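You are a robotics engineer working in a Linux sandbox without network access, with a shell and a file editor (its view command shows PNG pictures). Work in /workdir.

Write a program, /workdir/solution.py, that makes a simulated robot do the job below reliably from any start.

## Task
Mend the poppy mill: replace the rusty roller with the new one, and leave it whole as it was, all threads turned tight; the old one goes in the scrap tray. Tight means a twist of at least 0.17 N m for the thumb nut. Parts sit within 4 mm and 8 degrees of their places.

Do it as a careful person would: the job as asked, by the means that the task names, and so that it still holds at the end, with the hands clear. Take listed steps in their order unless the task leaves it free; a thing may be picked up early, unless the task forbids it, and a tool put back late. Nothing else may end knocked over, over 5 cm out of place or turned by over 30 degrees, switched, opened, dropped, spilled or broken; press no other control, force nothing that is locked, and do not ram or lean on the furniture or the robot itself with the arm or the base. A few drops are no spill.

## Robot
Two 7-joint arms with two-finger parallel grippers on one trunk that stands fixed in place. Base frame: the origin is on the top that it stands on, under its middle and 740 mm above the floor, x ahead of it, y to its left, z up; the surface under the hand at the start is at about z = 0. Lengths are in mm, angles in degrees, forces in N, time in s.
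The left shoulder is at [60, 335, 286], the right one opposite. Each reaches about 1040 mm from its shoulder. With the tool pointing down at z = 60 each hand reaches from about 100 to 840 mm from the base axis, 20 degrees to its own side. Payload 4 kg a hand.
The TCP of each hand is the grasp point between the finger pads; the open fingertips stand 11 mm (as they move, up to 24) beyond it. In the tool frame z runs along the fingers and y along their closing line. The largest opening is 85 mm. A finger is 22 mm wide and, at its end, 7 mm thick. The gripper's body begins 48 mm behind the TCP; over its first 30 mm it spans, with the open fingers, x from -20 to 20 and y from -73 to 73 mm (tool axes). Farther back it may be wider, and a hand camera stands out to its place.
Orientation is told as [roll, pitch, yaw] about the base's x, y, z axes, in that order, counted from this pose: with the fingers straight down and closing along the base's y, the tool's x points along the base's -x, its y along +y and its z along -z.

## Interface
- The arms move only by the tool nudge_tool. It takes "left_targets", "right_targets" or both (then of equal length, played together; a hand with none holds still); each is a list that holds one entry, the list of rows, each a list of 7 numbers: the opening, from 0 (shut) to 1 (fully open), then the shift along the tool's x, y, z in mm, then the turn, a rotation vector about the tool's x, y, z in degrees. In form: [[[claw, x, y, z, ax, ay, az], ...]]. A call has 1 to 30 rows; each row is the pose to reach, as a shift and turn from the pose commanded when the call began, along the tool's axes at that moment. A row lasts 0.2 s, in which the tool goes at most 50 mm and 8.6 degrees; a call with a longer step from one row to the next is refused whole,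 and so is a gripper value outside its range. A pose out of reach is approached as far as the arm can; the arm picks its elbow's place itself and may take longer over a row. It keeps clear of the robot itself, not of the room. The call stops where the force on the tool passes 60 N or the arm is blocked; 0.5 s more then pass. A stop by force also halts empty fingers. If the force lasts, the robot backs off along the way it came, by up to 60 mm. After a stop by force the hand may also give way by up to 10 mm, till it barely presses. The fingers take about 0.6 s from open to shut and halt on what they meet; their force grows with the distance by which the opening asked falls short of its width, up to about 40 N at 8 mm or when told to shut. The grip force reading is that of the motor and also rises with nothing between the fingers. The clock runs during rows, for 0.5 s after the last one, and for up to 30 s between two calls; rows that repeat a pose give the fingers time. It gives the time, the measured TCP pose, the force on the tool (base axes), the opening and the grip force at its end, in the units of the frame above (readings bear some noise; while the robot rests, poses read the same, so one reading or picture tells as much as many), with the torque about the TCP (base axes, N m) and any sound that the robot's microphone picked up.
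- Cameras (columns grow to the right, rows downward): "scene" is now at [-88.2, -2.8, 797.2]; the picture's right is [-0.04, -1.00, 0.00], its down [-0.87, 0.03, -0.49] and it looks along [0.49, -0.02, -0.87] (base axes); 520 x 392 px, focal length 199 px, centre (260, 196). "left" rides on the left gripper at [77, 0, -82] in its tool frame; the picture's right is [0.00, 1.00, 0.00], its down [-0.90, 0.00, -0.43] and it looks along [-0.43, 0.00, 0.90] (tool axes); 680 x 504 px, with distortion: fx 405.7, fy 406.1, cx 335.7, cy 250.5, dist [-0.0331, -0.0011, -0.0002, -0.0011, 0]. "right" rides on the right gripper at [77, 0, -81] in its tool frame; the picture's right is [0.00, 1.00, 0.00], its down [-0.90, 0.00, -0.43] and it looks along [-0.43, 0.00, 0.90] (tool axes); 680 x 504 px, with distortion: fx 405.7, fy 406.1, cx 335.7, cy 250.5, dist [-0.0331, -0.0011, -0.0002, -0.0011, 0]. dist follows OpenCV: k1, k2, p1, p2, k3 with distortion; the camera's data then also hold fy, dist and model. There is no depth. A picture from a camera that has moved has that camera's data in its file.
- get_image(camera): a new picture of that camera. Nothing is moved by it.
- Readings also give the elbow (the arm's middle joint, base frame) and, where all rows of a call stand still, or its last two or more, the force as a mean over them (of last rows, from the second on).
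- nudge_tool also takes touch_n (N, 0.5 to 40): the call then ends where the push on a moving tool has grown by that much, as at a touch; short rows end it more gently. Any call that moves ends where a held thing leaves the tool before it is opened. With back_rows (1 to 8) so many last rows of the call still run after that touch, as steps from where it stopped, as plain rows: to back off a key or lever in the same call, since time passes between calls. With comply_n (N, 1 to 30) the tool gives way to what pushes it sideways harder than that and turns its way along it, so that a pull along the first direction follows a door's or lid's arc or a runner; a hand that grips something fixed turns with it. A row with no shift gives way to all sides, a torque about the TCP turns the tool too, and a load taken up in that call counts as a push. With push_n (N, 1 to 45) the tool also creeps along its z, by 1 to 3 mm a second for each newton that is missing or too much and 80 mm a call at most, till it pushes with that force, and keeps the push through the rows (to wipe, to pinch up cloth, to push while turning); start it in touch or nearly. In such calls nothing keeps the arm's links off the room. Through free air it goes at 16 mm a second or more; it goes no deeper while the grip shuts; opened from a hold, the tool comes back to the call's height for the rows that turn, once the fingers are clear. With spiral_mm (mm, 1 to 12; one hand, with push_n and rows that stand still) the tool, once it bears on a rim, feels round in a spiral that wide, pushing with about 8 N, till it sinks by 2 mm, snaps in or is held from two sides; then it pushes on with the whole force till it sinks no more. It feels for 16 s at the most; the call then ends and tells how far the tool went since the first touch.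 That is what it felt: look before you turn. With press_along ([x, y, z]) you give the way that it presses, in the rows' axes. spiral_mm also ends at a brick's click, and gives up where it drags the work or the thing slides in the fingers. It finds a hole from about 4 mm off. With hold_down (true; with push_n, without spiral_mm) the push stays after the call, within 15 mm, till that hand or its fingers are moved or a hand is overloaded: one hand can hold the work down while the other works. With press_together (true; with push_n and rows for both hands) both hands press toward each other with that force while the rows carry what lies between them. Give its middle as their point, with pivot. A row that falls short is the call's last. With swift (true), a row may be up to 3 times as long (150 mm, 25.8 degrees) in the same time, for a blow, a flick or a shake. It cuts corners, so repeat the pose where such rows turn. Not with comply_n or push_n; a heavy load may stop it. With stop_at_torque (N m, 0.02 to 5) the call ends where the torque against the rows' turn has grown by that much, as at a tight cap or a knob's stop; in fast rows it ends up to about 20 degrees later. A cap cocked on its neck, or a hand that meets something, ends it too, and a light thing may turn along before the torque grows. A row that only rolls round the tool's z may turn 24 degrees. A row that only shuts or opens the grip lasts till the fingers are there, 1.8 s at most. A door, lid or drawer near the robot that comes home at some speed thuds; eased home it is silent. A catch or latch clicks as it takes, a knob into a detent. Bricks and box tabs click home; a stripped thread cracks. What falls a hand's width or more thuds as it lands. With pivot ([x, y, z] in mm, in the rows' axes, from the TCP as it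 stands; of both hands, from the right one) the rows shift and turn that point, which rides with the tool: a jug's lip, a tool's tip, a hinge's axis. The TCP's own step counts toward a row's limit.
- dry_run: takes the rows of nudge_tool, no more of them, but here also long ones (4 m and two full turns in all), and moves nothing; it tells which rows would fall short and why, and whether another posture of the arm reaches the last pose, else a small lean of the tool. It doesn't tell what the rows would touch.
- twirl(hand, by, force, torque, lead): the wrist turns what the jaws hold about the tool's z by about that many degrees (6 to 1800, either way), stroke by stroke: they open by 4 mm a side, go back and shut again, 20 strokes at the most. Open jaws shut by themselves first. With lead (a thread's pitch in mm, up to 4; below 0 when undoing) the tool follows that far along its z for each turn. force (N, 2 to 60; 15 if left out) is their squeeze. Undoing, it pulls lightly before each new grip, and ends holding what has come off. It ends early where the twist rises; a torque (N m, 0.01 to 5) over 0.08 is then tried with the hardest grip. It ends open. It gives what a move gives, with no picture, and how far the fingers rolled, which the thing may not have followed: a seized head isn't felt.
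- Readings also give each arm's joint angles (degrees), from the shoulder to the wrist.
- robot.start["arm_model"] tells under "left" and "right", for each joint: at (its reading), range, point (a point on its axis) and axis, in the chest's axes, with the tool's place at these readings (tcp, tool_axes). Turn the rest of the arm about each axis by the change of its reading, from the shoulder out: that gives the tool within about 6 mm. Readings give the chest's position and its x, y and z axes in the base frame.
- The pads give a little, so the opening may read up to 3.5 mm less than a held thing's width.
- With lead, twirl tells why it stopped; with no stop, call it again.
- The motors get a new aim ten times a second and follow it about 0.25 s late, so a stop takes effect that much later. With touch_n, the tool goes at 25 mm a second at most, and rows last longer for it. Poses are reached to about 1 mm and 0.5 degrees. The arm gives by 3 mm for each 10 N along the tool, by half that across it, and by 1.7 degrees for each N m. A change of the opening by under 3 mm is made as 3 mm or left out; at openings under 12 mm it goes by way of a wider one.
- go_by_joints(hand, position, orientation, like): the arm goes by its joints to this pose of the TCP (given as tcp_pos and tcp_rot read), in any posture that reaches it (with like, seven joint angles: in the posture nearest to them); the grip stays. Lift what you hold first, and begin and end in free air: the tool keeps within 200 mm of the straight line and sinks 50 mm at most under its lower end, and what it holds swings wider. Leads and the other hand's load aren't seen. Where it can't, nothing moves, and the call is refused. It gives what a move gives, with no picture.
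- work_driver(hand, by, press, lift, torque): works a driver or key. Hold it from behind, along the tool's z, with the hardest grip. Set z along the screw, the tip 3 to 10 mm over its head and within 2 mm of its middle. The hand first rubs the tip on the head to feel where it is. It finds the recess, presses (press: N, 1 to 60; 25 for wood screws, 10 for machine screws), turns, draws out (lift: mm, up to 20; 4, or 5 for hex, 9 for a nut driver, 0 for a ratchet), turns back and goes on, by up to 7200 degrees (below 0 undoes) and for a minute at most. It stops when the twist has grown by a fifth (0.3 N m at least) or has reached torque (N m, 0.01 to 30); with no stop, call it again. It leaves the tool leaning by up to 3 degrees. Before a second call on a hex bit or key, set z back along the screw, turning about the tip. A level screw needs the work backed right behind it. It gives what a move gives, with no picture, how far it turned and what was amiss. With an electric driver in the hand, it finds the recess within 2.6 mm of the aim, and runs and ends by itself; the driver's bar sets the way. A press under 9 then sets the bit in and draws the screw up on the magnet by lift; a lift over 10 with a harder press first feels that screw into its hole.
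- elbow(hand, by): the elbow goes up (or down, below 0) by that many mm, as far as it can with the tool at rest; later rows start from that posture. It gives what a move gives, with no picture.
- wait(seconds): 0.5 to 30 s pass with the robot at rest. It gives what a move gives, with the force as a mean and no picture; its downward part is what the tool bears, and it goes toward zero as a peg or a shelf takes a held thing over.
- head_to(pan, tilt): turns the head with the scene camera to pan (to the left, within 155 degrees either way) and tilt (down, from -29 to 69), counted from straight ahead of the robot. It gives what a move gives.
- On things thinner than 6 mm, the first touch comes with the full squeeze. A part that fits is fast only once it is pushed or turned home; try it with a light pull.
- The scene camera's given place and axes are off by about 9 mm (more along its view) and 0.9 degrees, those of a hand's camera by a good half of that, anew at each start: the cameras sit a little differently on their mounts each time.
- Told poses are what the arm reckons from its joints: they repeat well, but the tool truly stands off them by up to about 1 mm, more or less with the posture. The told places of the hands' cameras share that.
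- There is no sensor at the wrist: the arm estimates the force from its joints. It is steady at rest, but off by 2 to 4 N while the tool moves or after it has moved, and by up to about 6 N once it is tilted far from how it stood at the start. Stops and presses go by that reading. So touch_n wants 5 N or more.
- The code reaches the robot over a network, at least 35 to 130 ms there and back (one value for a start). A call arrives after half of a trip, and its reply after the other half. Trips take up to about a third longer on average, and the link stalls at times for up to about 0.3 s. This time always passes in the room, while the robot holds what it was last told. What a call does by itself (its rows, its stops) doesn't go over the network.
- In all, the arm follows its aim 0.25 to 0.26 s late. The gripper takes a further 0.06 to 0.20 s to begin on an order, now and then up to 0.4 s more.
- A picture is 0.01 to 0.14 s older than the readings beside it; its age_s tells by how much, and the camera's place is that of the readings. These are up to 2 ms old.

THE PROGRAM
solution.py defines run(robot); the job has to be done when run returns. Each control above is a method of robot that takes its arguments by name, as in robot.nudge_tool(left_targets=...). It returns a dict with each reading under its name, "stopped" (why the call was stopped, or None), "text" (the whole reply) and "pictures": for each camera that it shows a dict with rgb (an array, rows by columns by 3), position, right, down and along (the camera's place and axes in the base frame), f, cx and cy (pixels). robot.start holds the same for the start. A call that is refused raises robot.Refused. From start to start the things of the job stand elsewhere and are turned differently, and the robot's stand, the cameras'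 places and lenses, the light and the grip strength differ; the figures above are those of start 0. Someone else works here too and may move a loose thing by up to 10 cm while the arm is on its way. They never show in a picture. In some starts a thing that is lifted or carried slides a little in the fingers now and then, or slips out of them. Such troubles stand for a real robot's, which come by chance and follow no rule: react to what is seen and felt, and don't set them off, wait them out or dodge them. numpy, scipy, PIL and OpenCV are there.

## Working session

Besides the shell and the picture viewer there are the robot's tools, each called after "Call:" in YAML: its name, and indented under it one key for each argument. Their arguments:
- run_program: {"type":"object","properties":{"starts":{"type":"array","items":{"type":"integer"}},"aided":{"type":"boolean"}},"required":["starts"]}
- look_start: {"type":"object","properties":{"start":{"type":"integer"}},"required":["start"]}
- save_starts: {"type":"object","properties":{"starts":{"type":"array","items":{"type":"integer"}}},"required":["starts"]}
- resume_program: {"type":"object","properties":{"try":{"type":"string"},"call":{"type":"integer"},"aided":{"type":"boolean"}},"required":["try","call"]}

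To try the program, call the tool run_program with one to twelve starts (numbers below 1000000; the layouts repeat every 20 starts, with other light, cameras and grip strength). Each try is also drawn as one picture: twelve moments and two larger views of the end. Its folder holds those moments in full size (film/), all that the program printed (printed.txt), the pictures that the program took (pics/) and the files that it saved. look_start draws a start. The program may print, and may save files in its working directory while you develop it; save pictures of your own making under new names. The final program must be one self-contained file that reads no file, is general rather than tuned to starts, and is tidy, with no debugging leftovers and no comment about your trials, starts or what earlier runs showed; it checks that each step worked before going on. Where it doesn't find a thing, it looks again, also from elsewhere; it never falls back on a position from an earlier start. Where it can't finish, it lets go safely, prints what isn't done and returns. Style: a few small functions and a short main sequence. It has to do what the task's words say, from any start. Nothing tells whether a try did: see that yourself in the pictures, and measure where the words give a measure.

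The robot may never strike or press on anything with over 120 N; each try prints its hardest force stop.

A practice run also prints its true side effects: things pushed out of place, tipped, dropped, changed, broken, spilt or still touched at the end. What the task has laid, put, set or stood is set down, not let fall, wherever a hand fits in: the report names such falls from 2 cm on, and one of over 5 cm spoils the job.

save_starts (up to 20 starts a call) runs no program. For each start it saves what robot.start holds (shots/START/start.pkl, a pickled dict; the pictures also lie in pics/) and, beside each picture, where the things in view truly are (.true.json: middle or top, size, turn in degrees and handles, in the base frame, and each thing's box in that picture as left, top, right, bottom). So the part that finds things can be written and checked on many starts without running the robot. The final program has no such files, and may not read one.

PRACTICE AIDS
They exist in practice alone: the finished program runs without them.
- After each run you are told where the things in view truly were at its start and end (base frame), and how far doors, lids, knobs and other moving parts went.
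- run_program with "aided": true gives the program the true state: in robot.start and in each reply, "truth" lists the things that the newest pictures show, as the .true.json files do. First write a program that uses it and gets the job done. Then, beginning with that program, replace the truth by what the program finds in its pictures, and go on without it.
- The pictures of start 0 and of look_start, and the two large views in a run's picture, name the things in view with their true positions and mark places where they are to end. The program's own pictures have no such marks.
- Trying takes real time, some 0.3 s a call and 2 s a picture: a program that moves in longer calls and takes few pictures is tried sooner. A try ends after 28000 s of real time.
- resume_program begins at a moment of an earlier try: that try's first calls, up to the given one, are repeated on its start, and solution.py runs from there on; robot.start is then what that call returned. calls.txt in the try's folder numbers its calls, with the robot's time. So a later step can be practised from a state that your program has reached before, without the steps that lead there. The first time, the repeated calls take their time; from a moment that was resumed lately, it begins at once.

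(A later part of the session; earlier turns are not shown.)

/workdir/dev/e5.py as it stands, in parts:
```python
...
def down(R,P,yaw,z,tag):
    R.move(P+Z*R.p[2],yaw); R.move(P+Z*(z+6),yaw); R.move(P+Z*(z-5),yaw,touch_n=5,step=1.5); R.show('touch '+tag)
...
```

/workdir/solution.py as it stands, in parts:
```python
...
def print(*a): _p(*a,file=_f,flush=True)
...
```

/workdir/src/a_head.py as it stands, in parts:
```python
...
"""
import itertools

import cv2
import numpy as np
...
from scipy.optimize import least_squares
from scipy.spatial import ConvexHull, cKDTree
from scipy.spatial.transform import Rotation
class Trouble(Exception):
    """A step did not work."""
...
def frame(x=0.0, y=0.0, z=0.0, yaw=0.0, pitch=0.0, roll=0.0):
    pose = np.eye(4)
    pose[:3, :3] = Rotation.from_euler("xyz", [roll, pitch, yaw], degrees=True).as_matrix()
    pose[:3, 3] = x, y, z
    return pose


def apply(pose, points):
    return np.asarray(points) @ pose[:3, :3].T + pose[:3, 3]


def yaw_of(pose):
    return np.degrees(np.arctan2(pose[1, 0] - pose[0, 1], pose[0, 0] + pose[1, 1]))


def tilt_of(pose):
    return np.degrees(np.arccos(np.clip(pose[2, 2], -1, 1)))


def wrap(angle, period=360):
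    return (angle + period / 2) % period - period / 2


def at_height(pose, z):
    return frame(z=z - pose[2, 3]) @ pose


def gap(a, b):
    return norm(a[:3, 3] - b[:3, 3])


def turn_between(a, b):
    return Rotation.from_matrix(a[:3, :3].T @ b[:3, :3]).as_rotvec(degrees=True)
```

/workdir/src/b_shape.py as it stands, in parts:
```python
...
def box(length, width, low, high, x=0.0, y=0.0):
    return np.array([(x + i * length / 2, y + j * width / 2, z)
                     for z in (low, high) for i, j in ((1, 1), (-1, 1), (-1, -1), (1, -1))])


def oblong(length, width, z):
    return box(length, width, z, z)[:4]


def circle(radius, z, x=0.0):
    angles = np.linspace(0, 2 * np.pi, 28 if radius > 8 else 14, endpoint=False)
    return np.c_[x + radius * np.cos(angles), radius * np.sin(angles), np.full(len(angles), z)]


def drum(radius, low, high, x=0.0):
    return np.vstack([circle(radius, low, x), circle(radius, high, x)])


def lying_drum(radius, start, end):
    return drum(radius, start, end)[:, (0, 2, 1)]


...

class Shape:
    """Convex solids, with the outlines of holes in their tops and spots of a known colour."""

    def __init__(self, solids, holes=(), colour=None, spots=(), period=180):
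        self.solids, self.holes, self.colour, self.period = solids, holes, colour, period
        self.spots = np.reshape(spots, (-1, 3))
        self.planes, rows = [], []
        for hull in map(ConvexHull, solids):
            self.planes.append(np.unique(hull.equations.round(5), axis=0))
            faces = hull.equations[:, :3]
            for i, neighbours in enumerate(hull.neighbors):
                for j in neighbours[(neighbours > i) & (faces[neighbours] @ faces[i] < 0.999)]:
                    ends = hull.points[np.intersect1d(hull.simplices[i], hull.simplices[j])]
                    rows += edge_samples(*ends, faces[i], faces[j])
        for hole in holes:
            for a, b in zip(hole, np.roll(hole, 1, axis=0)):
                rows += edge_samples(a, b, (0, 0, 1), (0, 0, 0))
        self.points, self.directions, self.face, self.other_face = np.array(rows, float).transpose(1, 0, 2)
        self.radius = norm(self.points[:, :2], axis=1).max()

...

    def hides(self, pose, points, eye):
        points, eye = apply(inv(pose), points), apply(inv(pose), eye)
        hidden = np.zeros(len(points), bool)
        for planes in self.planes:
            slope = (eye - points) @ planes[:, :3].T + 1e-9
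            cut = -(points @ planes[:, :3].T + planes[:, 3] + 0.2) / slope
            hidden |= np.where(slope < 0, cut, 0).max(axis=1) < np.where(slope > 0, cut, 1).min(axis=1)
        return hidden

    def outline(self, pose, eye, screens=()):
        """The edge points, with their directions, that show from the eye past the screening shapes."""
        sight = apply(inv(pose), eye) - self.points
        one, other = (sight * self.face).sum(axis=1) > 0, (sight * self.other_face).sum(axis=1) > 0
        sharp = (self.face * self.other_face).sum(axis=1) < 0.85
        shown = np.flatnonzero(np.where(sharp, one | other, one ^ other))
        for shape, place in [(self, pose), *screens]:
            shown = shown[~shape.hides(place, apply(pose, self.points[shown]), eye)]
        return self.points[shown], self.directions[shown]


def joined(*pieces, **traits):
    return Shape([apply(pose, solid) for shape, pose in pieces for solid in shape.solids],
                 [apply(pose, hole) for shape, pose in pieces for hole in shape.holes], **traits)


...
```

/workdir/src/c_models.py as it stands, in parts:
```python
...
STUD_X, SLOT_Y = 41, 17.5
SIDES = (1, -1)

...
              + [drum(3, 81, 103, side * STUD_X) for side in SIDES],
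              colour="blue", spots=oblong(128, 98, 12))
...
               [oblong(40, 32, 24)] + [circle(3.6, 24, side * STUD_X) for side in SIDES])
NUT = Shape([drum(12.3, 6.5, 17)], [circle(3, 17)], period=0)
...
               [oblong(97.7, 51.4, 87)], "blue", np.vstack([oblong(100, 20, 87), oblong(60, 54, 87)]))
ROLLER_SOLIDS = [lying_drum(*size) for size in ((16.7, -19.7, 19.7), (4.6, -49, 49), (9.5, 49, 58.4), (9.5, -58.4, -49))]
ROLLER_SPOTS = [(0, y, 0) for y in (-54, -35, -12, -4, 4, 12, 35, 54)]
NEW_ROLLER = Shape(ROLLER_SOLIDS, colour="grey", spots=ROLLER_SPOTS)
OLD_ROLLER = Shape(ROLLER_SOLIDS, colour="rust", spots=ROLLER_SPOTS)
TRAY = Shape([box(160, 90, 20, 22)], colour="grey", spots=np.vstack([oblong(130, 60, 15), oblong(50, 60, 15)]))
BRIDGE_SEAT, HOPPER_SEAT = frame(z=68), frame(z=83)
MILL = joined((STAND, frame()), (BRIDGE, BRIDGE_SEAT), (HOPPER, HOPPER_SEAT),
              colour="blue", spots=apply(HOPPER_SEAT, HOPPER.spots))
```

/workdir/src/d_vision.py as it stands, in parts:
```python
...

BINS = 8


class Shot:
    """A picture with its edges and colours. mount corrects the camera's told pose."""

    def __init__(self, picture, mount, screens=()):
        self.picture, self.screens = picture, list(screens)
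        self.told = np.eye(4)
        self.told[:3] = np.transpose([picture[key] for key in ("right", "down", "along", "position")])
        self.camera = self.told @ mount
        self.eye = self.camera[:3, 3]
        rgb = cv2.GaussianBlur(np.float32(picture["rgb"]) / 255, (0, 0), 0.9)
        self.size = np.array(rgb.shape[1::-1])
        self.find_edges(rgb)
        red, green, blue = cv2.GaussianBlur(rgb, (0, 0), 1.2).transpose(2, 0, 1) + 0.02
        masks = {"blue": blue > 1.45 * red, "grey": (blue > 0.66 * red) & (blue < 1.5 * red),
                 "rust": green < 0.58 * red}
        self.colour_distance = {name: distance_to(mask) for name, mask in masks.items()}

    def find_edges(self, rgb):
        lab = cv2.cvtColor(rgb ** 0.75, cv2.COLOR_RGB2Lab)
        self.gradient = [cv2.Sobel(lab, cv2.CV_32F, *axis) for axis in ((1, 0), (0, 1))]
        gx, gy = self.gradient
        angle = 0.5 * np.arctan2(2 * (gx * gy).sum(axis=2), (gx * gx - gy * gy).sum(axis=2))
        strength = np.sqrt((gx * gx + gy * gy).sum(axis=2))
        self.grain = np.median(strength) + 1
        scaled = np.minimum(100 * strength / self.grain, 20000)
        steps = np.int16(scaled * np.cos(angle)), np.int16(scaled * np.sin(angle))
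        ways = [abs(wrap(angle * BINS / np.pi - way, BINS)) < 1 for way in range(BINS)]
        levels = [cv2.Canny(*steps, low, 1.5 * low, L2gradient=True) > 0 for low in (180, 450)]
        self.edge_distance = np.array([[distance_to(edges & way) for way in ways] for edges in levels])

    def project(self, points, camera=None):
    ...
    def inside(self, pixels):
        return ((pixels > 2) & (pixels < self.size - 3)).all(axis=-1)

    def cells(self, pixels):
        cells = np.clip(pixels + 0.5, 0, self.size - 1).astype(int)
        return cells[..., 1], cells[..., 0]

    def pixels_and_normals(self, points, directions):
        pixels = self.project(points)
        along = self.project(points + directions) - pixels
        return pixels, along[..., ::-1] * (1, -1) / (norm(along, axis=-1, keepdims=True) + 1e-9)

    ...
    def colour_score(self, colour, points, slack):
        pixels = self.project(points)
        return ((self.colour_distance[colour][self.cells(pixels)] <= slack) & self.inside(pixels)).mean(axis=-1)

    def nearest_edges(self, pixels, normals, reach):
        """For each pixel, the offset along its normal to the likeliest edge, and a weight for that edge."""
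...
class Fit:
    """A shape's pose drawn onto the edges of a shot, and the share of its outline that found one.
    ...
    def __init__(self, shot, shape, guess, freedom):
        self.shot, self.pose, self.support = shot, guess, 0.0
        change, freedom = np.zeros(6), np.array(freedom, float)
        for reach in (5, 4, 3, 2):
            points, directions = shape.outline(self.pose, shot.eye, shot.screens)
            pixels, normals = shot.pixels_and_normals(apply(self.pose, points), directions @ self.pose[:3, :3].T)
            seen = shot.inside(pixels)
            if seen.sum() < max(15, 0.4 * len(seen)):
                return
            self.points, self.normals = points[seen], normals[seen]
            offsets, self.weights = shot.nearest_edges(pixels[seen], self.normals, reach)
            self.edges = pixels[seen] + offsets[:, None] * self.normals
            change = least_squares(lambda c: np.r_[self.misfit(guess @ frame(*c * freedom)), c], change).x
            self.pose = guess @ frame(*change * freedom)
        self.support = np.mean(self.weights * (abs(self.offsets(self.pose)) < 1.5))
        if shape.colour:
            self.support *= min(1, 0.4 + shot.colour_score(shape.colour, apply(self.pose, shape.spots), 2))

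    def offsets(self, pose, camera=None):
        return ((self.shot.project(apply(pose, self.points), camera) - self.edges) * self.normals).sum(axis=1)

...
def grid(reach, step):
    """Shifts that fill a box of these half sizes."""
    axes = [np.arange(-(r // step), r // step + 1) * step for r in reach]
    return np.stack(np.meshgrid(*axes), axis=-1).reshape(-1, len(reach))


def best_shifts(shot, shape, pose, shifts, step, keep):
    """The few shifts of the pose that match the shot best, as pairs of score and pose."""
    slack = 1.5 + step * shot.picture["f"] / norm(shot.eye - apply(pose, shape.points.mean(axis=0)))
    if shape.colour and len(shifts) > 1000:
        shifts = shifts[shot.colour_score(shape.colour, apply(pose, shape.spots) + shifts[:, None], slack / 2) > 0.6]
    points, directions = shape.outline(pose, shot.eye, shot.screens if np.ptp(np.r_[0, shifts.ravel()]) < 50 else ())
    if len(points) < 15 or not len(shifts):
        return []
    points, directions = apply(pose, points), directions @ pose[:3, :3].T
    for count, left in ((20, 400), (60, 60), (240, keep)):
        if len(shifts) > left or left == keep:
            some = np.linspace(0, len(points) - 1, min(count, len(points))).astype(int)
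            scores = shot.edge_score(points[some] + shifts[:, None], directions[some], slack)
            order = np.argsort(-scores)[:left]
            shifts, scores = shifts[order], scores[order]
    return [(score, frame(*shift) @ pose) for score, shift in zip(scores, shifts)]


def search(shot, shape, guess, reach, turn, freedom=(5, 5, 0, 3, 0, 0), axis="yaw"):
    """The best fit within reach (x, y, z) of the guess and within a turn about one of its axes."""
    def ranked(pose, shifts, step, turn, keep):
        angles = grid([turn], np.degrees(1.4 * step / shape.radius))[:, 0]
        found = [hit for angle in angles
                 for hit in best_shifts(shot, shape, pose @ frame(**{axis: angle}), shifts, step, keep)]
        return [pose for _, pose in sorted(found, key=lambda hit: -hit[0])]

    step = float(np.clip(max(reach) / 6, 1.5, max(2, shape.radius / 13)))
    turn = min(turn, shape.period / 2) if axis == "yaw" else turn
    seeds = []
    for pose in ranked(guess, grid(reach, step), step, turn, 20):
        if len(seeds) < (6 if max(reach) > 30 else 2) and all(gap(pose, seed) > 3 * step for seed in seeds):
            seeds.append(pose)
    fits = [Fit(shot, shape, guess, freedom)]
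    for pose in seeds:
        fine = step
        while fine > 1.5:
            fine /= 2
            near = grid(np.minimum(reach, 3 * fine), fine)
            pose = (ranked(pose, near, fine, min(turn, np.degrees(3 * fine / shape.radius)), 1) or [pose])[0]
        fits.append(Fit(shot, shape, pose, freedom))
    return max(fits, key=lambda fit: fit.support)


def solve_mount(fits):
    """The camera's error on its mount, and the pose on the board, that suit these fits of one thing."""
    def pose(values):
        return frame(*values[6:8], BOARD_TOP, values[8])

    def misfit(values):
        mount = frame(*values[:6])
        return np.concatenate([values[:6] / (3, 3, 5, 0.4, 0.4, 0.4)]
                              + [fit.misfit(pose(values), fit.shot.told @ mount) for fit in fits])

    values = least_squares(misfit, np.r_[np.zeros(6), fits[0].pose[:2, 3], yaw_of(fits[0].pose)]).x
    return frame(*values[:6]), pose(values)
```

View /workdir/pics/m.png

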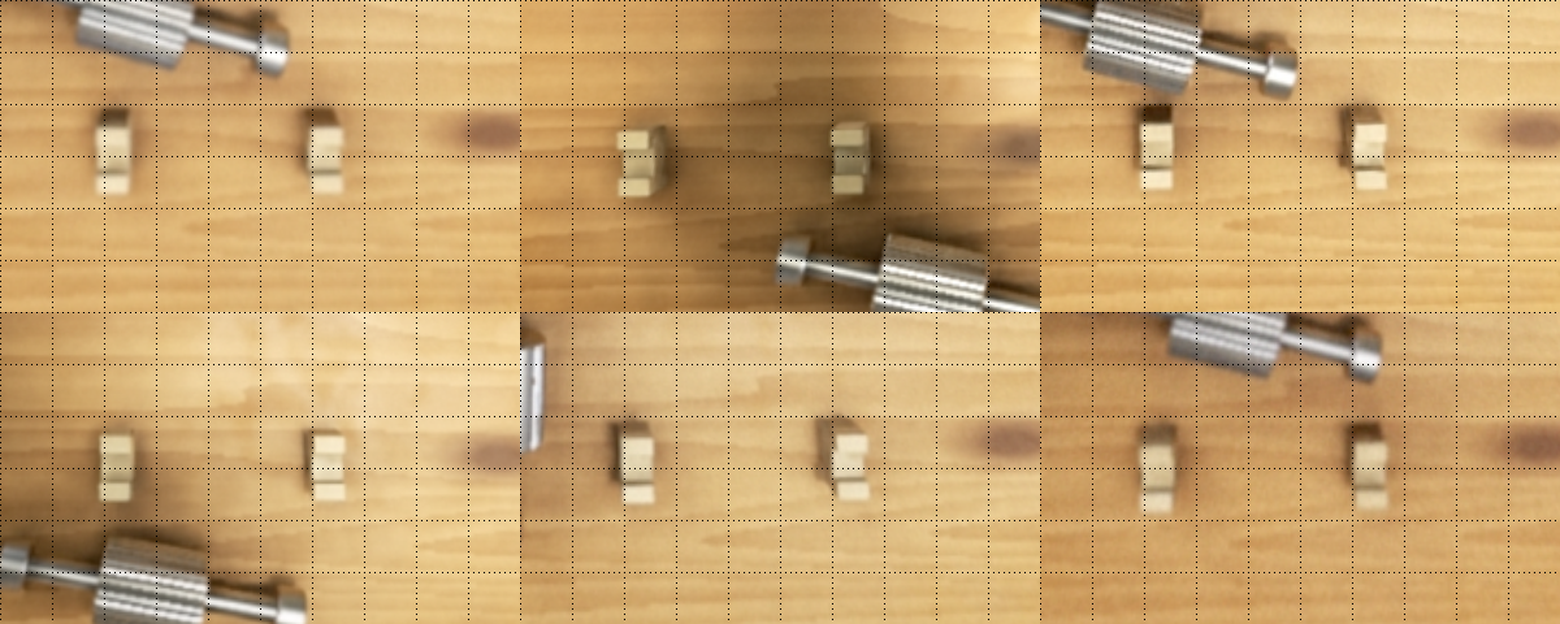

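```bash
cd /workdir; python3 - <<'E'
s=open('src/a_head.py').read()
s=s.replace("import itertools\n\n","from dataclasses import dataclass\n\n").replace("ConvexHull, cKDTree","ConvexHull")
s=s.replace('''def at_height(pose, z):
    return frame(z=z - pose[2, 3]) @ pose
''','''def raised(pose, by):
    return frame(z=by) @ pose


def at_height(pose, z):
    return raised(pose, z - pose[2, 3])
''')
s=s.replace('''def tilt_of(pose):
    return np.degrees(np.arccos(np.clip(pose[2, 2], -1, 1)))


''','')
open('src/a_head.py','w').write(s)

s=open('src/b_shape.py').read()
a=s.index("class Shape:"); b=s.index("        self.planes, rows")
s=s[:a]+'''@dataclass(eq=False)
class Shape:
    """Convex solids, with what it takes to see them and to hold them."""
    solids: list
    holes: tuple = ()       # outlines of the holes in its top
    colour: str = ""
    spots: tuple = ()       # points that show this colour
    needed: float = 0.45    # the share of its outline that has to be seen
    period: float = 180     # the turn after which it looks the same
    foot: float = 0         # the height of its origin when it lies on something
    grip: float = 0         # the height of the TCP over its origin when it is held
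    width: float = 0        # between the fingers
    opening: float = 0      # of the fingers when they come and go

    def __post_init__(self):
'''+s[b:]
s=s.replace("map(ConvexHull, solids)","map(ConvexHull, self.solids)").replace("for hole in holes:","for hole in self.holes:")
s=s.replace("def hides(self, pose, points, eye):","def hides(self, pose, points, eye, margin):").replace("planes[:, 3] + 0.2) / slope","planes[:, 3] - margin) / slope")
a=s.index("    def outline("); b=s.index("def joined")
s=s[:a]+'''    def outline(self, pose, eye):
        """The edge points, with their directions, that show from the eye."""
        sight = apply(inv(pose), eye) - self.points
        one, other = (sight * self.face).sum(axis=1) > 0, (sight * self.other_face).sum(axis=1) > 0
        sharp = (self.face * self.other_face).sum(axis=1) < 0.85
        shown = np.flatnonzero(np.where(sharp, one | other, one ^ other))
        shown = shown[~self.hides(pose, apply(pose, self.points[shown]), eye, -0.2)]
        return self.points[shown], self.directions[shown]

    def carrying(self, parts):
        return replace(self, solids=self.solids + [apply(p.place, solid) for p in parts for solid in p.shape.solids],
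                       holes=[*self.holes, *(apply(p.place, hole) for p in parts for hole in p.shape.holes)])


def gripper(opening):
    half = opening / 2
    tip = 32 - np.sqrt(57.2 ** 2 - (half - 5) ** 2)
    pad = box(22, 7, tip, tip + 40, y=half + 3.5)
    link = np.vstack([box(22, 6, tip + 12, tip + 13, y=half + 7), box(34, 42, tip + 45, 60, y=half + 20)])
    return Shape([solid * (1, side, 1) for solid in (pad, link) for side in SIDES])


'''
open('src/b_shape.py','w').write(s)
s=open('src/a_head.py').read().replace("import dataclass","import dataclass, replace"); open('src/a_head.py','w').write(s)

open('src/c_models.py','w').write('''SIDES = (1, -1)
BOARD_TOP, TRAY_FLOOR, STUD_X = 14, 4, 41
PITCH, THREAD = 1.0, 6.0

BOARD = Shape([box(820, 330, 0, BOARD_TOP), box(12, 26, BOARD_TOP, 34, -194), box(12, 26, BOARD_TOP, 34, -276)])
TRAY = Shape([box(159.5, 89.5, 20, 22)], (), "grey", np.vstack([oblong(130, 60, 15), oblong(50, 60, 15)]), 0.7)
STAND = Shape([box(140.5, 110.3, 0, 11)]
              + [box(12, width, 11, 81.5, side * STUD_X, y) for side in SIDES
                 for width, y in ((12.7, -29.6), (24.5, 0), (12.7, 29.6))]
              + [drum(3, 81, 103, side * STUD_X) for side in SIDES],
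              (), "blue", np.vstack([oblong(128, 98, 12), oblong(128, 70, 12), oblong(60, 98, 12)]))
BRIDGE = Shape([box(100, 56, 14, 24)], [oblong(40, 32, 24)] + [circle(3.6, 24, side * STUD_X) for side in SIDES],
               "warm", np.vstack([oblong(80, 40, 24), oblong(50, 20, 24)]), 0.6, grip=32, width=56, opening=72)
NUT = Shape([drum(12.3, 6.7, 17)], [circle(3, 17)], needed=0.5, period=30, grip=30, width=24.5, opening=38)
HOPPER = Shape([box(104, 58, 76, 87), np.vstack([oblong(46, 38, 33), oblong(103, 57, 76)]), box(46, 38, 9, 33)],
               [oblong(98, 52, 87)], "blue", np.vstack([oblong(101, 20, 87), oblong(60, 55, 87)]), 0.55,
               grip=83, width=58, opening=85)
STEEL_ROLLER = Shape([lying_drum(16.9, -19.8, 19.8), lying_drum(4.9, -49, 49),
                      lying_drum(9.8, 49, 58.7), lying_drum(9.8, -58.7, -49)],
                     (), "grey", [(0, y, 0) for y in (-54, -35, -12, -4, 4, 12, 35, 54)], 0.4,
                     foot=17, grip=31, width=40, opening=50)
RUSTY_ROLLER = replace(STEEL_ROLLER, colour="rust")
HAND_BODY = Shape([box(60, 100, 55, 110), box(60, 50, 66, 110, -78)])


''')

s=open('src/d_vision.py').read()
s=s.replace('''    """A picture with its edges and colours. mount corrects the camera's told pose."""
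''','''    """A picture with its edges and colours.

    mount corrects the camera's told pose; screens are the shapes, with their poses, that may block the view.
    """
''')
s=s.replace('''        self.eye = self.camera[:3, 3]
''','')
s=s.replace('''                 "rust": green < 0.58 * red}''','''                 "warm": blue < 0.75 * red, "rust": green < 0.58 * red}''')
s=s.replace('''    def find_edges(''','''    @property
    def eye(self):
        return self.camera[:3, 3]

    def find_edges(''')
s=s.replace('''    def cells(''','''    def shows(self, points):
        shown = self.inside(self.project(points))
        for shape, pose in self.screens:
            shown[shown] = ~shape.hides(pose, points[shown], self.eye, 1)
        return shown

    def cells(''')
a=s.index("            points, directions = shape.outline(self.pose"); b=s.index("            change = least")
s=s[:a]+'''            points, directions = shape.outline(self.pose, shot.eye)
            seen = shot.shows(apply(self.pose, points))
            if seen.sum() < max(25, 0.15 * len(seen)):
                return
            self.points, directions = points[seen], directions[seen] @ self.pose[:3, :3].T
            pixels, self.normals = shot.pixels_and_normals(apply(self.pose, self.points), directions)
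            offsets, self.weights = shot.nearest_edges(pixels, self.normals, reach)
            self.edges = pixels + offsets[:, None] * self.normals
'''+s[b:]
a=s.index("        self.support = np.mean"); b=s.index("    def offsets")
s=s[:a]+'''        self.support = self.weights[abs(self.offsets(self.pose)) < 1.5].sum() / max(seen.sum(), 0.4 * len(seen))
        spots = apply(self.pose, np.reshape(shape.spots, (-1, 3)))
        spots = spots[shot.shows(spots)]
        if len(spots):
            self.support *= min(1, 0.4 + 1.5 * shot.colour_score(shape.colour, spots, 2))

'''+s[b:]
s=s.replace("slack / 2) > 0.6]","slack / 2) > 0.4]")
a=s.index("    points, directions = shape.outline(pose, shot.eye, shot"); b=s.index("    for count, left in")
s=s[:a]+'''    points, directions = shape.outline(pose, shot.eye)
    points, directions = apply(pose, points), directions @ pose[:3, :3].T
    if abs(shifts).max(initial=0) < 25:
        seen = shot.shows(points)
        points, directions = points[seen], directions[seen]
    if len(points) < 15 or not len(shifts):
        return []
'''+s[b:]
a=s.index("def search("); b=s.index("def solve_mount")
s=s[:a]+'''def search(shot, shape, guess, reach, turn, freedom=FLAT):
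    """The best fit within reach (x, y, z) of the guess and within a turn to either side."""
    def ranked(pose, shifts, step, turn, keep):
        angles = grid([turn], np.degrees(1.4 * step / shape.radius))[:, 0]
        found = [hit for angle in angles
                 for hit in best_shifts(shot, shape, pose @ frame(yaw=angle), shifts, step, keep)]
        return [pose for _, pose in sorted(found, key=lambda hit: -hit[0])]

    step = float(np.clip(max(reach) / 6, 1.5, np.clip(shape.radius / 13, 2, 15)))
    turn = 0 if shape is NUT else turn
    seeds = []
    for pose in ranked(guess, grid(reach, step), step, turn, 20):
        if len(seeds) < (6 if max(reach) > 30 else 2) and all(gap(pose, seed) > 3 * step for seed in seeds):
            seeds.append(pose)
    fits = [Fit(shot, shape, guess, freedom)]
    for pose in seeds:
        fine = step
        while fine > 1.5:
            fine /= 2
            near = grid(np.minimum(reach, 3 * fine), fine)
            pose = (ranked(pose, near, fine, min(turn, np.degrees(3 * fine / shape.radius)), 1) or [pose])[0]
        fits.append(Fit(shot, shape, pose, freedom))
    return first_best(fits, 0.03)


def first_best(fits, margin):
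    return next(fit for fit in fits if all(other.support <= fit.support + margin for other in fits))


def match(shot, shape, guess, reach, turn, lift):
    """The best fit at the height of the guess; off that height, or aslant, only where it is clearly better."""
    fits = [search(shot, shape, guess, (reach, reach, 0), turn)]
    if lift:
        fits.append(search(shot, shape, fits[0].pose, (lift, lift, lift), 3, LEVEL))
        fits.append(Fit(shot, shape, fits[1].pose, ASLANT))
    return first_best(fits, 0.1)


'''+s[b:]
s=s.replace("BINS = 8\n","BINS = 8\nFLAT, LEVEL, ASLANT = (5, 5, 0, 3, 0, 0), (5, 5, 5, 3, 0, 0), (5, 5, 5, 3, 5, 5)\n")
s=s.replace("change, freedom = np.zeros(6), np.array(freedom, float)","change, freedom = np.zeros(6), np.where(np.arange(6) == shape.spin, 0, freedom)")
s=s.replace("    turn = 0 if shape is NUT else turn\n","    turn = 0 if shape.spin == YAW else turn\n")
open('src/d_vision.py','w').write(s)
s=open('src/b_shape.py').read()
s=s.replace("    period: float = 180     # the turn after which it looks the same\n","    spin: int = -1          # YAW or PITCH, if it is round about that axis\n").replace("models\n\ndef box","models\n\nYAW, PITCH = 3, 4\n\n\ndef box")
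open('src/b_shape.py','w').write(s)
s=open('src/c_models.py').read()
s=s.replace("period=30","spin=YAW").replace("foot=17, grip","spin=PITCH, foot=17, grip").replace("PITCH, THREAD = 1.0, 6.0","LEAD, THREAD = 1.0, 6.0")
open('src/c_models.py','w').write(s)
E
cat > src/e_arm.py <<'E'
# ---------------------------------------------------------------- things and arms

class Thing:
    """Something on the table. Its place is counted from what carries it: the mill, an arm or nothing."""

    def __init__(self, name, shape, place, carrier=None, lost=False):
        self.name, self.shape, self.place, self.carrier, self.lost = name, shape, place, carrier, lost
        self.seat = place if carrier else None
        self.turns = 0

    @property
    def pose(self):
        return self.carrier.pose @ self.place if self.carrier else self.place

    def note(self, pose, carrier):
        self.place, self.carrier = inv(carrier.pose) @ pose if carrier else pose, carrier

    def points(self):
        return apply(self.pose, self.shape.points)


class Arm:
    def __init__(self, robot, name, things):
        self.robot, self.name, self.things = robot, name, things
        self.side = 1 if name == "left" else -1
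        self.shoulder = np.array([60, 335 * self.side, 286])
        self.home = frame(320, 570 * self.side, 300, 180 + 40 * self.side)
        self.mount, self.asked = np.eye(4), 85
        self.read(robot.start)

    @property
    def load(self):
        return next((thing for thing in self.things if thing.carrier is self), None)

    def read(self, reply):
        self.pose = frame(*reply[self.name + "_tcp_pos"], *reply[self.name + "_tcp_rot"][::-1])
        self.opening = reply[self.name + "_opening"]
        part = self.load
        if part and (not self.holds(part) or "left the tool" in reply["text"]):
            part.note(part.pose, None)
            part.lost = True
            raise Trouble("it slipped out of the fingers")
        return reply

    def holds(self, part):
        return abs(self.opening - part.shape.width) < 4.5

    def play(self, rows, **options):
        """Run rows of shifts and turns; tell why they stopped early, if they did."""
        rows = [[self.asked / 85, *map(float, row)] for row in rows]
        stopped = self.read(self.robot.nudge_tool(**{self.name + "_targets": [rows]}, **options))["stopped"]
        if stopped and not options:
            raise Trouble(stopped)
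        return stopped

    def open_to(self, opening):
        if opening != self.asked:
            self.asked = opening
            self.play([np.zeros(6)])

    def move(self, target, step=45, **options):
        way = np.r_[(inv(self.pose) @ target)[:3, 3], turn_between(self.pose, target)] * (-1, 1, -1, -1, 1, -1)
        count = min(29, 1 + int(max(norm(way[:3]) / step, norm(way[3:]) / 8)))
        stopped = self.play([way * min(1, k / count) for k in range(1, count + 2)], **options)
        if not options and gap(self.pose, target) > 6:
            raise Trouble(f"the {self.name} arm fell short")
        return stopped

    def settle(self, target):
        for _ in range(3):
            if gap(self.pose, target) > 0.6 or norm(turn_between(self.pose, target)) > 0.5:
                self.move(target)

    def roll(self, opening, angle, depth=0.0):
        """Set the fingers, then roll clockwise about them while going that much deeper."""
        self.asked = opening
        self.play(np.linspace(np.zeros(6), (0, 0, depth, 0, 0, angle), 2 + int(abs(angle) / 23.5)))

    def bearing(self, point):
        return np.degrees(np.arctan2(point[1] - self.shoulder[1], point[0] - self.shoulder[0]))

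    def posture(self, hand):
        """The wrist's distance and bearing from the shoulder, and its roll from the middle of its range."""
        wrist = apply(hand, (0, 0, 310))
        return norm(wrist - self.shoulder), self.bearing(wrist), wrap(yaw_of(hand) - self.bearing(wrist) - 180)

    def strain(self, hand):
        distance, _, twist = self.posture(hand)
        return max(0, 285 - distance, distance - 630) / 15 + (twist / 90) ** 2

    def swing(self, target):
        _, bearing, twist = self.posture(target)
        like = np.array([-self.side * bearing, 20, 0, 105, 0, 55, -self.side * twist])
        angles = Rotation.from_matrix(target[:3, :3]).as_euler("xyz", degrees=True)
        self.read(self.robot.go_by_joints(hand=self.name, position=target[:3, 3].tolist(),
                                          orientation=angles.tolist(), like=like.tolist()))
        if gap(self.pose, target) > 6:
            raise Trouble(f"the {self.name} arm was held up")

    def travel(self, target):
        """Go up, across and down. Unless the way is short, it leads over the top of everything."""
        far = norm((target - self.pose)[:2, 3]) > 25 or norm(turn_between(self.pose, target)) > 20
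        top = max(thing.points()[:, 2].max() for thing in self.things if thing is not self.load)
        hang = self.load.shape.grip + self.load.shape.foot if self.load else 25
        height = max(target[2, 3], top + hang + 25 if far else 0)
        if self.pose[2, 3] < height - 5:
            self.move(at_height(self.pose, height))
        if far:
            self.swing(at_height(target, height))
        if gap(self.pose, target) > 2:
            self.move(target)

    def viewpoint(self, point):
        way = frame(*self.shoulder[:2], 280, self.bearing(point))
        out = np.clip(norm(point[:2] - self.shoulder[:2]) + 30, 300, 570)
        return way @ frame(out, 120 if self.load else 0, yaw=180)

    def look(self, hidden=()):
        """A new shot, in which all things but these may block the view."""
        screens = [(thing.shape, thing.pose) for thing in self.things
                   if not (thing in hidden or thing.lost or thing.shape in (BOARD, TRAY))]
        picture = self.robot.get_image(camera=self.name)["pictures"][self.name]
        return Shot(picture, self.mount, screens + [(gripper(self.opening), self.pose)])


E
cat > src/f_job.py <<'E'
# ---------------------------------------------------------------- finding

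def overview(robot):
    """The rough poses of the board and the tray, from the head's camera."""
    for pan in (0, -25, 25):
        robot.head_to(pan=pan, tilt=60)
        shot = Shot(robot.get_image(camera="scene")["pictures"]["scene"], np.eye(4))
        tray = search(shot, TRAY, frame(350, 0, BOARD_TOP), (250, 600, 0), 90)
        board = search(shot, BOARD, frame(tray.pose[0, 3], 0, 0, yaw_of(tray.pose)), (120, 300, 0), 8)
        if tray.support > TRAY.needed and board.support > BOARD.needed:
            tray_end = (inv(board.pose) @ tray.pose)[0, 3]
            return board.pose @ frame(yaw=0 if tray_end > 0 else 180), tray.pose
    raise Trouble("the board and the tray are not in sight")


class Bench:
    """The arms, and what is known of the things on the table."""

    def __init__(self, robot):
        board, tray = overview(robot)
        self.board, self.tray = Thing("board", BOARD, board), Thing("tray", TRAY, tray)
        self.mill = mill = Thing("mill", STAND, raised(board, BOARD_TOP))
        self.hopper = Thing("hopper", HOPPER, frame(z=83), mill)
        self.bridge = Thing("bridge", BRIDGE, frame(z=68), mill)
        self.nuts = [Thing("thumb nut", NUT, frame(side * STUD_X, 0, 92), mill) for side in SIDES]
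        self.old_roller, self.crank_roller = (
            Thing(name, shape, frame(0, side * 17.5, 62, side * 90, 10), mill)
            for name, shape, side in (("rusty roller", RUSTY_ROLLER, -1), ("crank roller", STEEL_ROLLER, 1)))
        self.new_roller = Thing("new roller", STEEL_ROLLER, board @ frame(-235, 0, 31), lost=True)
        self.things = [self.board, self.tray, mill, self.hopper, self.bridge, *self.nuts,
                       self.old_roller, self.crank_roller, self.new_roller]
        self.arms = [Arm(robot, name, self.things) for name in ("left", "right")]

    def parts_on(self, thing):
        return [part for part in self.things if part.carrier is thing]

    def make_room(self, arm):
        for other in self.arms:
            if other is not arm:
                other.travel(other.home)


def check(bench, arm, thing, reach=10):
    """Correct a thing's pose from where the hand is now; the thing counts as lost if it is not there."""
    parts = bench.parts_on(thing)
    fit = match(arm.look([thing, *parts]), thing.shape.carrying(parts), thing.pose, reach, 6,
                8 if thing.shape.grip else 0)
    if fit.support < thing.shape.needed or gap(fit.pose, thing.pose) > 1.5 * reach:
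        thing.lost = True
        bench.mill.lost |= thing.carrier is bench.mill
        raise Trouble(f"the {thing.name} is not where it was")
    thing.note(fit.pose, thing.carrier)


def find(bench, arm, thing):
    """Look for a thing from above where it was last, then from other places over the board."""
    parts = bench.parts_on(thing)
    shape, last = thing.shape.carrying(parts), thing.pose[:3, 3]
    others = apply(bench.board.pose, [(x, y, 0) for x in (-280, 0, 280) for y in (-80, 80)])
    support, pose = 0, None
    for spot in [last, *sorted(others, key=lambda point: norm(point - last))]:
        arm.travel(arm.viewpoint(spot))
        shot = arm.look([thing, *parts])
        guesses = [(frame(*spot[:2], BOARD_TOP + shape.foot, yaw_of(thing.pose)), 170, 90)]
        if thing.seat is not None:
            guesses.insert(0, (bench.mill.pose @ thing.seat, 12, 10))
        fit = first_best([match(shot, shape, *guess, 20) for guess in guesses], 0.05)
        if fit.support > support:
            support, pose = fit.support, fit.pose
        if support > shape.needed + 0.15:
            break
    if support < shape.needed:
        raise Trouble(f"the {thing.name} is not to be found")
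    seated = thing.seat is not None and gap(pose, bench.mill.pose @ thing.seat) < 9
    thing.note(pose, bench.mill if seated else None)
    thing.lost = False


def calibrate(bench, arm):
    """Learn how the hand's camera sits on its mount, from views of the whole mill from several sides."""
    bench.make_room(arm)
    mill, parts = bench.mill, bench.parts_on(bench.mill)
    find(bench, arm, mill)
    shape, fits = STAND.carrying(parts), []
    over = frame(*mill.pose[:2, 3], 235, arm.bearing(mill.pose[:2, 3]) + 180)
    for view in (frame(0, 110, 40), frame(0, -110, 40), frame(yaw=-90), frame(yaw=90)):
        arm.travel(over @ view)
        fits.append(search(arm.look([mill, *parts]), shape, mill.pose, (24, 24, 12), 3, LEVEL))
    shots = [fit.shot for fit in fits]
    for _ in range(4):
        fits = [fit for fit in fits if fit.support > shape.needed]
        if len(fits) < 3:
            raise Trouble(f"the {arm.name} camera does not show the mill clearly")
        arm.mount, mill.place = solve_mount(fits)
        for shot in shots:
            shot.camera = shot.told @ arm.mount
        fits = [Fit(shot, shape, mill.pose, ASLANT) for shot in shots]


def survey(bench):
    """Find everything. Returns the arm on the tray's side, which does most of the work."""
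    main, helper = sorted(bench.arms, key=lambda arm: gap(arm.home, bench.tray.pose))
    calibrate(bench, helper)
    find(bench, helper, bench.new_roller)
    calibrate(bench, main)
    find(bench, main, bench.tray)
    bench.board.place = search(main.look(), BOARD, bench.board.pose, (40, 40, 0), 3).pose
    return main


def spot_rust(bench, arm):
    """See which of the two rollers in the open mill is the rusty one."""
    arm.travel(arm.viewpoint(bench.mill.pose[:3, 3]))
    shot, old, crank = arm.look(), bench.old_roller, bench.crank_roller

    def rustiness(seat):
        points = apply(bench.mill.pose @ seat, grid((8, 16, 0), 2))
        return shot.colour_score("rust", points, 0) - shot.colour_score("grey", points, 0)

    crank.seat, old.seat = crank.place, old.place = sorted((crank.seat, old.seat), key=rustiness)


# ---------------------------------------------------------------- choosing

def awkwardness(bench, arm, part, hand):
    """How hard this hand pose is on the arm, and how close it comes to other things."""
    points = apply(hand, np.vstack([gripper(part.shape.opening).points, HAND_BODY.points])[::2])
    rooms = [thing.shape.distance(thing.pose, points).min() for thing in bench.things if thing is not part]
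    return arm.strain(hand) + sum(max(0, 8 - room) for room in rooms) / 4


def handiest(bench, arm, part, pose, hold, yaws=(0, 180)):
    """Of the turns that leave the part as good as it is, the one that suits the arm best, with its cost."""
    yaws = range(0, 360, 30) if part.shape.spin == YAW else yaws
    leans = (0, -15, 15) if part.shape.spin == PITCH else (0,)
    cost, yaw, lean = min((awkwardness(bench, arm, part, pose @ frame(yaw=yaw, pitch=lean) @ inv(hold))
                           + 0.3 * bool(yaw) + 1.5 * bool(lean), yaw, lean) for yaw in yaws for lean in leans)
    return cost, frame(yaw=yaw, pitch=lean)


def free_spot(bench, arm, part):
    """A place on the board for the part: in easy reach, with room for the hand, and near the mill."""
    local = grid((360, 115, 0), 11.5)
    spots = apply(bench.board.pose, local)[:, :2]
    out = norm(spots - arm.shoulder[:2], axis=1)
    room = np.minimum(out - 290, 600 - out)
    for thing in bench.things:
        if thing is not part:
            points = thing.points()
            points = points[points[:, 2] > BOARD_TOP + 3]
            if len(points):
                sides = ConvexHull(points[:, :2], qhull_options="QJ").equations
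                margin = part.shape.radius + 12 + 0.45 * (points[:, 2].max() - BOARD_TOP)
                room = np.minimum(room, (spots @ sides[:, :2].T + sides[:, 2]).max(axis=1) - margin)
    best = np.argmax(np.minimum(room, 10) - norm(spots - bench.mill.pose[:2, 3], axis=1) / 30)
    pose = bench.board.pose @ frame(*local[best, :2], BOARD_TOP + part.shape.foot)
    return pose @ handiest(bench, arm, part, pose, part.place, range(0, 360, 45))[1]


# ---------------------------------------------------------------- threads

STROKE = 230


def wind_up(arm, nut, way):
    """Roll the open hand back for a stroke, and centre it on the nut."""
    arm.roll(NUT.opening, arm.posture(arm.pose)[2] - way * STROKE / 2)
    arm.move(frame(*apply(nut.pose, (0, 0, NUT.grip)), yaw_of(arm.pose)))


def unscrew(arm, nut):
    """Turn the nut back, stroke by stroke, until it follows a light pull."""
    for _ in range(16):
        wind_up(arm, nut, -1)
        arm.roll(0, -STROKE, -LEAD * STROKE / 360)
        if not arm.holds(nut):
            raise Trouble("the fingers missed it")
        before = arm.pose
        arm.move(raised(before, 3))
        if arm.pose[2, 3] > before[2, 3] + 1.8:
            nut.place = raised(nut.place, 3)
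            return
        nut.turns += STROKE / 360
        nut.place = at_height(nut.place, nut.seat[2, 3] + min(THREAD, LEAD * nut.turns))
    raise Trouble("it does not come off its thread")


def screw_down(bench, arm, nut):
    """Run the nut most of the way down with a grip too light to strip it, then tighten it by feel."""
    reach_round(bench, arm, nut)
    while nut.turns > 1:
        wind_up(arm, nut, 1)
        arm.roll(NUT.width - 3, STROKE, LEAD * STROKE / 360 + 0.6)
        nut.turns -= STROKE / 360
        nut.place = at_height(nut.place, nut.seat[2, 3] + min(THREAD, LEAD * nut.turns))
    for _ in range(5):
        wind_up(arm, nut, 0.7)
        reply = arm.read(arm.robot.twirl(hand=arm.name, by=720, force=20, torque=0.4, lead=LEAD))
        if "torque asked for" in reply["text"]:
            nut.turns, nut.place = 0, at_height(nut.place, nut.seat[2, 3])
            return
    raise Trouble("it does not get tight")


# ---------------------------------------------------------------- handling

def reach_round(bench, arm, part):
    """Bring the open fingers down on both sides of the part, looking on the way."""
    hold = frame(z=-part.shape.grip)
    turn = handiest(bench, arm, part, part.pose, hold)[1]
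    part.place = part.place @ turn
    if part.seat is not None:
        part.seat = part.seat @ frame(yaw=yaw_of(turn))
    arm.travel(raised(part.pose @ inv(hold), 50))
    arm.open_to(part.shape.opening)
    if part.carrier:
        check(bench, arm, part.carrier)
    check(bench, arm, part)
    arm.settle(raised(part.pose @ inv(hold), 30))
    if arm.move(part.pose @ inv(hold), step=5, touch_n=10):
        part.lost = True
        raise Trouble("the fingers met something on the way down")
    check(bench, arm, part, 3)
    arm.settle(part.pose @ inv(hold))


def pick(bench, arm, part):
    reach_round(bench, arm, part)
    if part.shape is NUT and part.carrier:
        unscrew(arm, part)
    arm.open_to(0)
    start, hold = arm.pose, inv(arm.pose) @ part.pose
    if not arm.holds(part) or arm.move(raised(start, 28), step=4, touch_n=15) or not arm.holds(part):
        if arm.holds(part):
            arm.move(start, step=3, touch_n=8)
        part.lost = True
        raise Trouble("it did not come up with the hand")
    part.note(arm.pose @ frame(hold[0, 3], 0, hold[2, 3]), arm)


def lower(arm, part, goal):
    """Lower the held part to the goal, until it touches."""
    hand = goal @ inv(part.place)
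    arm.settle(raised(hand, 28))
    arm.move(raised(hand, -5), step=1.7, touch_n=6)


def let_go(arm, part, carrier=None):
    part.note(part.pose, carrier)
    arm.open_to(part.shape.opening)
    arm.move(raised(arm.pose, 50))


def set_down(bench, arm, part, goal):
    arm.travel(raised(goal @ inv(part.place), 35))
    check(bench, arm, part, 6)
    for _ in range(2):
        lower(arm, part, goal)
        if part.pose[2, 3] < goal[2, 3] + 5:
            let_go(arm, part)
            return check(bench, arm, part, 15)
    raise Trouble("something is in the way")


def park(bench, arm, part):
    set_down(bench, arm, part, free_spot(bench, arm, part))


def scrap(bench, arm, part):
    find(bench, arm, bench.tray)
    goal = bench.tray.pose @ frame(z=TRAY_FLOOR + part.shape.foot, yaw=90)
    set_down(bench, arm, part, goal @ handiest(bench, arm, part, goal, part.place)[1])
    bench.new_roller.seat = part.seat


def install(bench, arm, part):
    """Put the held part into its seat on the mill, feeling for the way in if it rests too high."""
    mill = bench.mill
    part.seat = part.seat @ handiest(bench, arm, part, mill.pose @ part.seat, part.place)[1]
    seat = raised(part.seat, THREAD if part.shape is NUT else 0)
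    arm.travel(raised(mill.pose @ seat @ inv(part.place), 55))
    check(bench, arm, part, 6)
    check(bench, arm, mill, 4)
    goal = mill.pose @ seat
    lower(arm, part, goal)
    if part.pose[2, 3] > goal[2, 3] + 2:
        arm.play(np.zeros((3, 6)), push_n=8, spiral_mm=4)
    if part.pose[2, 3] > goal[2, 3] + 3:
        arm.move(raised(arm.pose, 30))
        mill.lost = True
        raise Trouble("it does not go into its seat")
    let_go(arm, part, mill)
    if part.shape is NUT:
        screw_down(bench, arm, part)
        let_go(arm, part, mill)
    check(bench, arm, mill)
    check(bench, arm, part)
    if gap(part.place, part.seat) > 3:
        raise Trouble("it does not sit in its place")
    part.place = part.seat


def carry(bench, arms, part, deliver):
    """Pick the part up with the handiest of these arms and deliver it. After a mishap, look round and try again."""
    arm = min(arms, key=lambda arm: handiest(bench, arm, part, part.pose, frame(z=-part.shape.grip))[0])
    for _ in range(6):
        try:
            bench.make_room(arm)
            for thing in bench.things:
                if thing.lost and thing is not arm.load:
                    find(bench, arm, thing)
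            if not arm.load:
                pick(bench, arm, part)
            return deliver(bench, arm, part)
        except (Trouble, arm.robot.Refused) as trouble:
            print(f"The {part.name}: {trouble}")
            if not arm.load:
                arm.open_to(max(arm.asked, part.shape.opening))
    raise Trouble(f"too many mishaps with the {part.name}")


def withdraw(bench):
    """Set down whatever is still held, and take the hands away."""
    for arm in sorted(bench.arms, key=lambda arm: not arm.load):
        try:
            if arm.load:
                part, goal = arm.load, free_spot(bench, arm, arm.load)
                arm.travel(raised(goal @ inv(part.place), 35))
                lower(arm, part, goal)
                let_go(arm, part)
            arm.travel(arm.home)
        except (Trouble, arm.robot.Refused) as trouble:
            print(f"The {arm.name} arm could not withdraw: {trouble}")


def run(robot):
    bench, steps = None, []
    try:
        bench = Bench(robot)
        main = survey(bench)
        covers = [bench.hopper, *bench.nuts, bench.bridge]
        steps = ([(park, part) for part in covers] + [(scrap, bench.old_roller), (install, bench.new_roller)]
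                 + [(install, part) for part in reversed(covers)])
        while steps:
            deliver, part = steps[0]
            if deliver is scrap:
                spot_rust(bench, main)
            carry(bench, bench.arms if part is bench.new_roller else [main], part, deliver)
            steps.pop(0)
        print("The mill is mended, and the rusty roller is in the scrap tray.")
    except (Trouble, robot.Refused) as trouble:
        undone = ", ".join(f"{deliver.__name__} the {part.name}" for deliver, part in steps)
        print(f"Stopped: {trouble}. Not done: {undone or 'the whole job'}.")
    if bench:
        withdraw(bench)
E
cat > build.sh <<'E'
#!/bin/bash
cd /workdir; cat src/[a-f]_*.py > solution.py
for f in "$@"; do cat dev/$f.py >> solution.py; done
python3 -c "import ast;ast.parse(open('solution.py').read())"; wc -l solution.py
E
chmod +x build.sh; ./build.sh; python3 -c "import solution"
```

```text
874 solution.py
```

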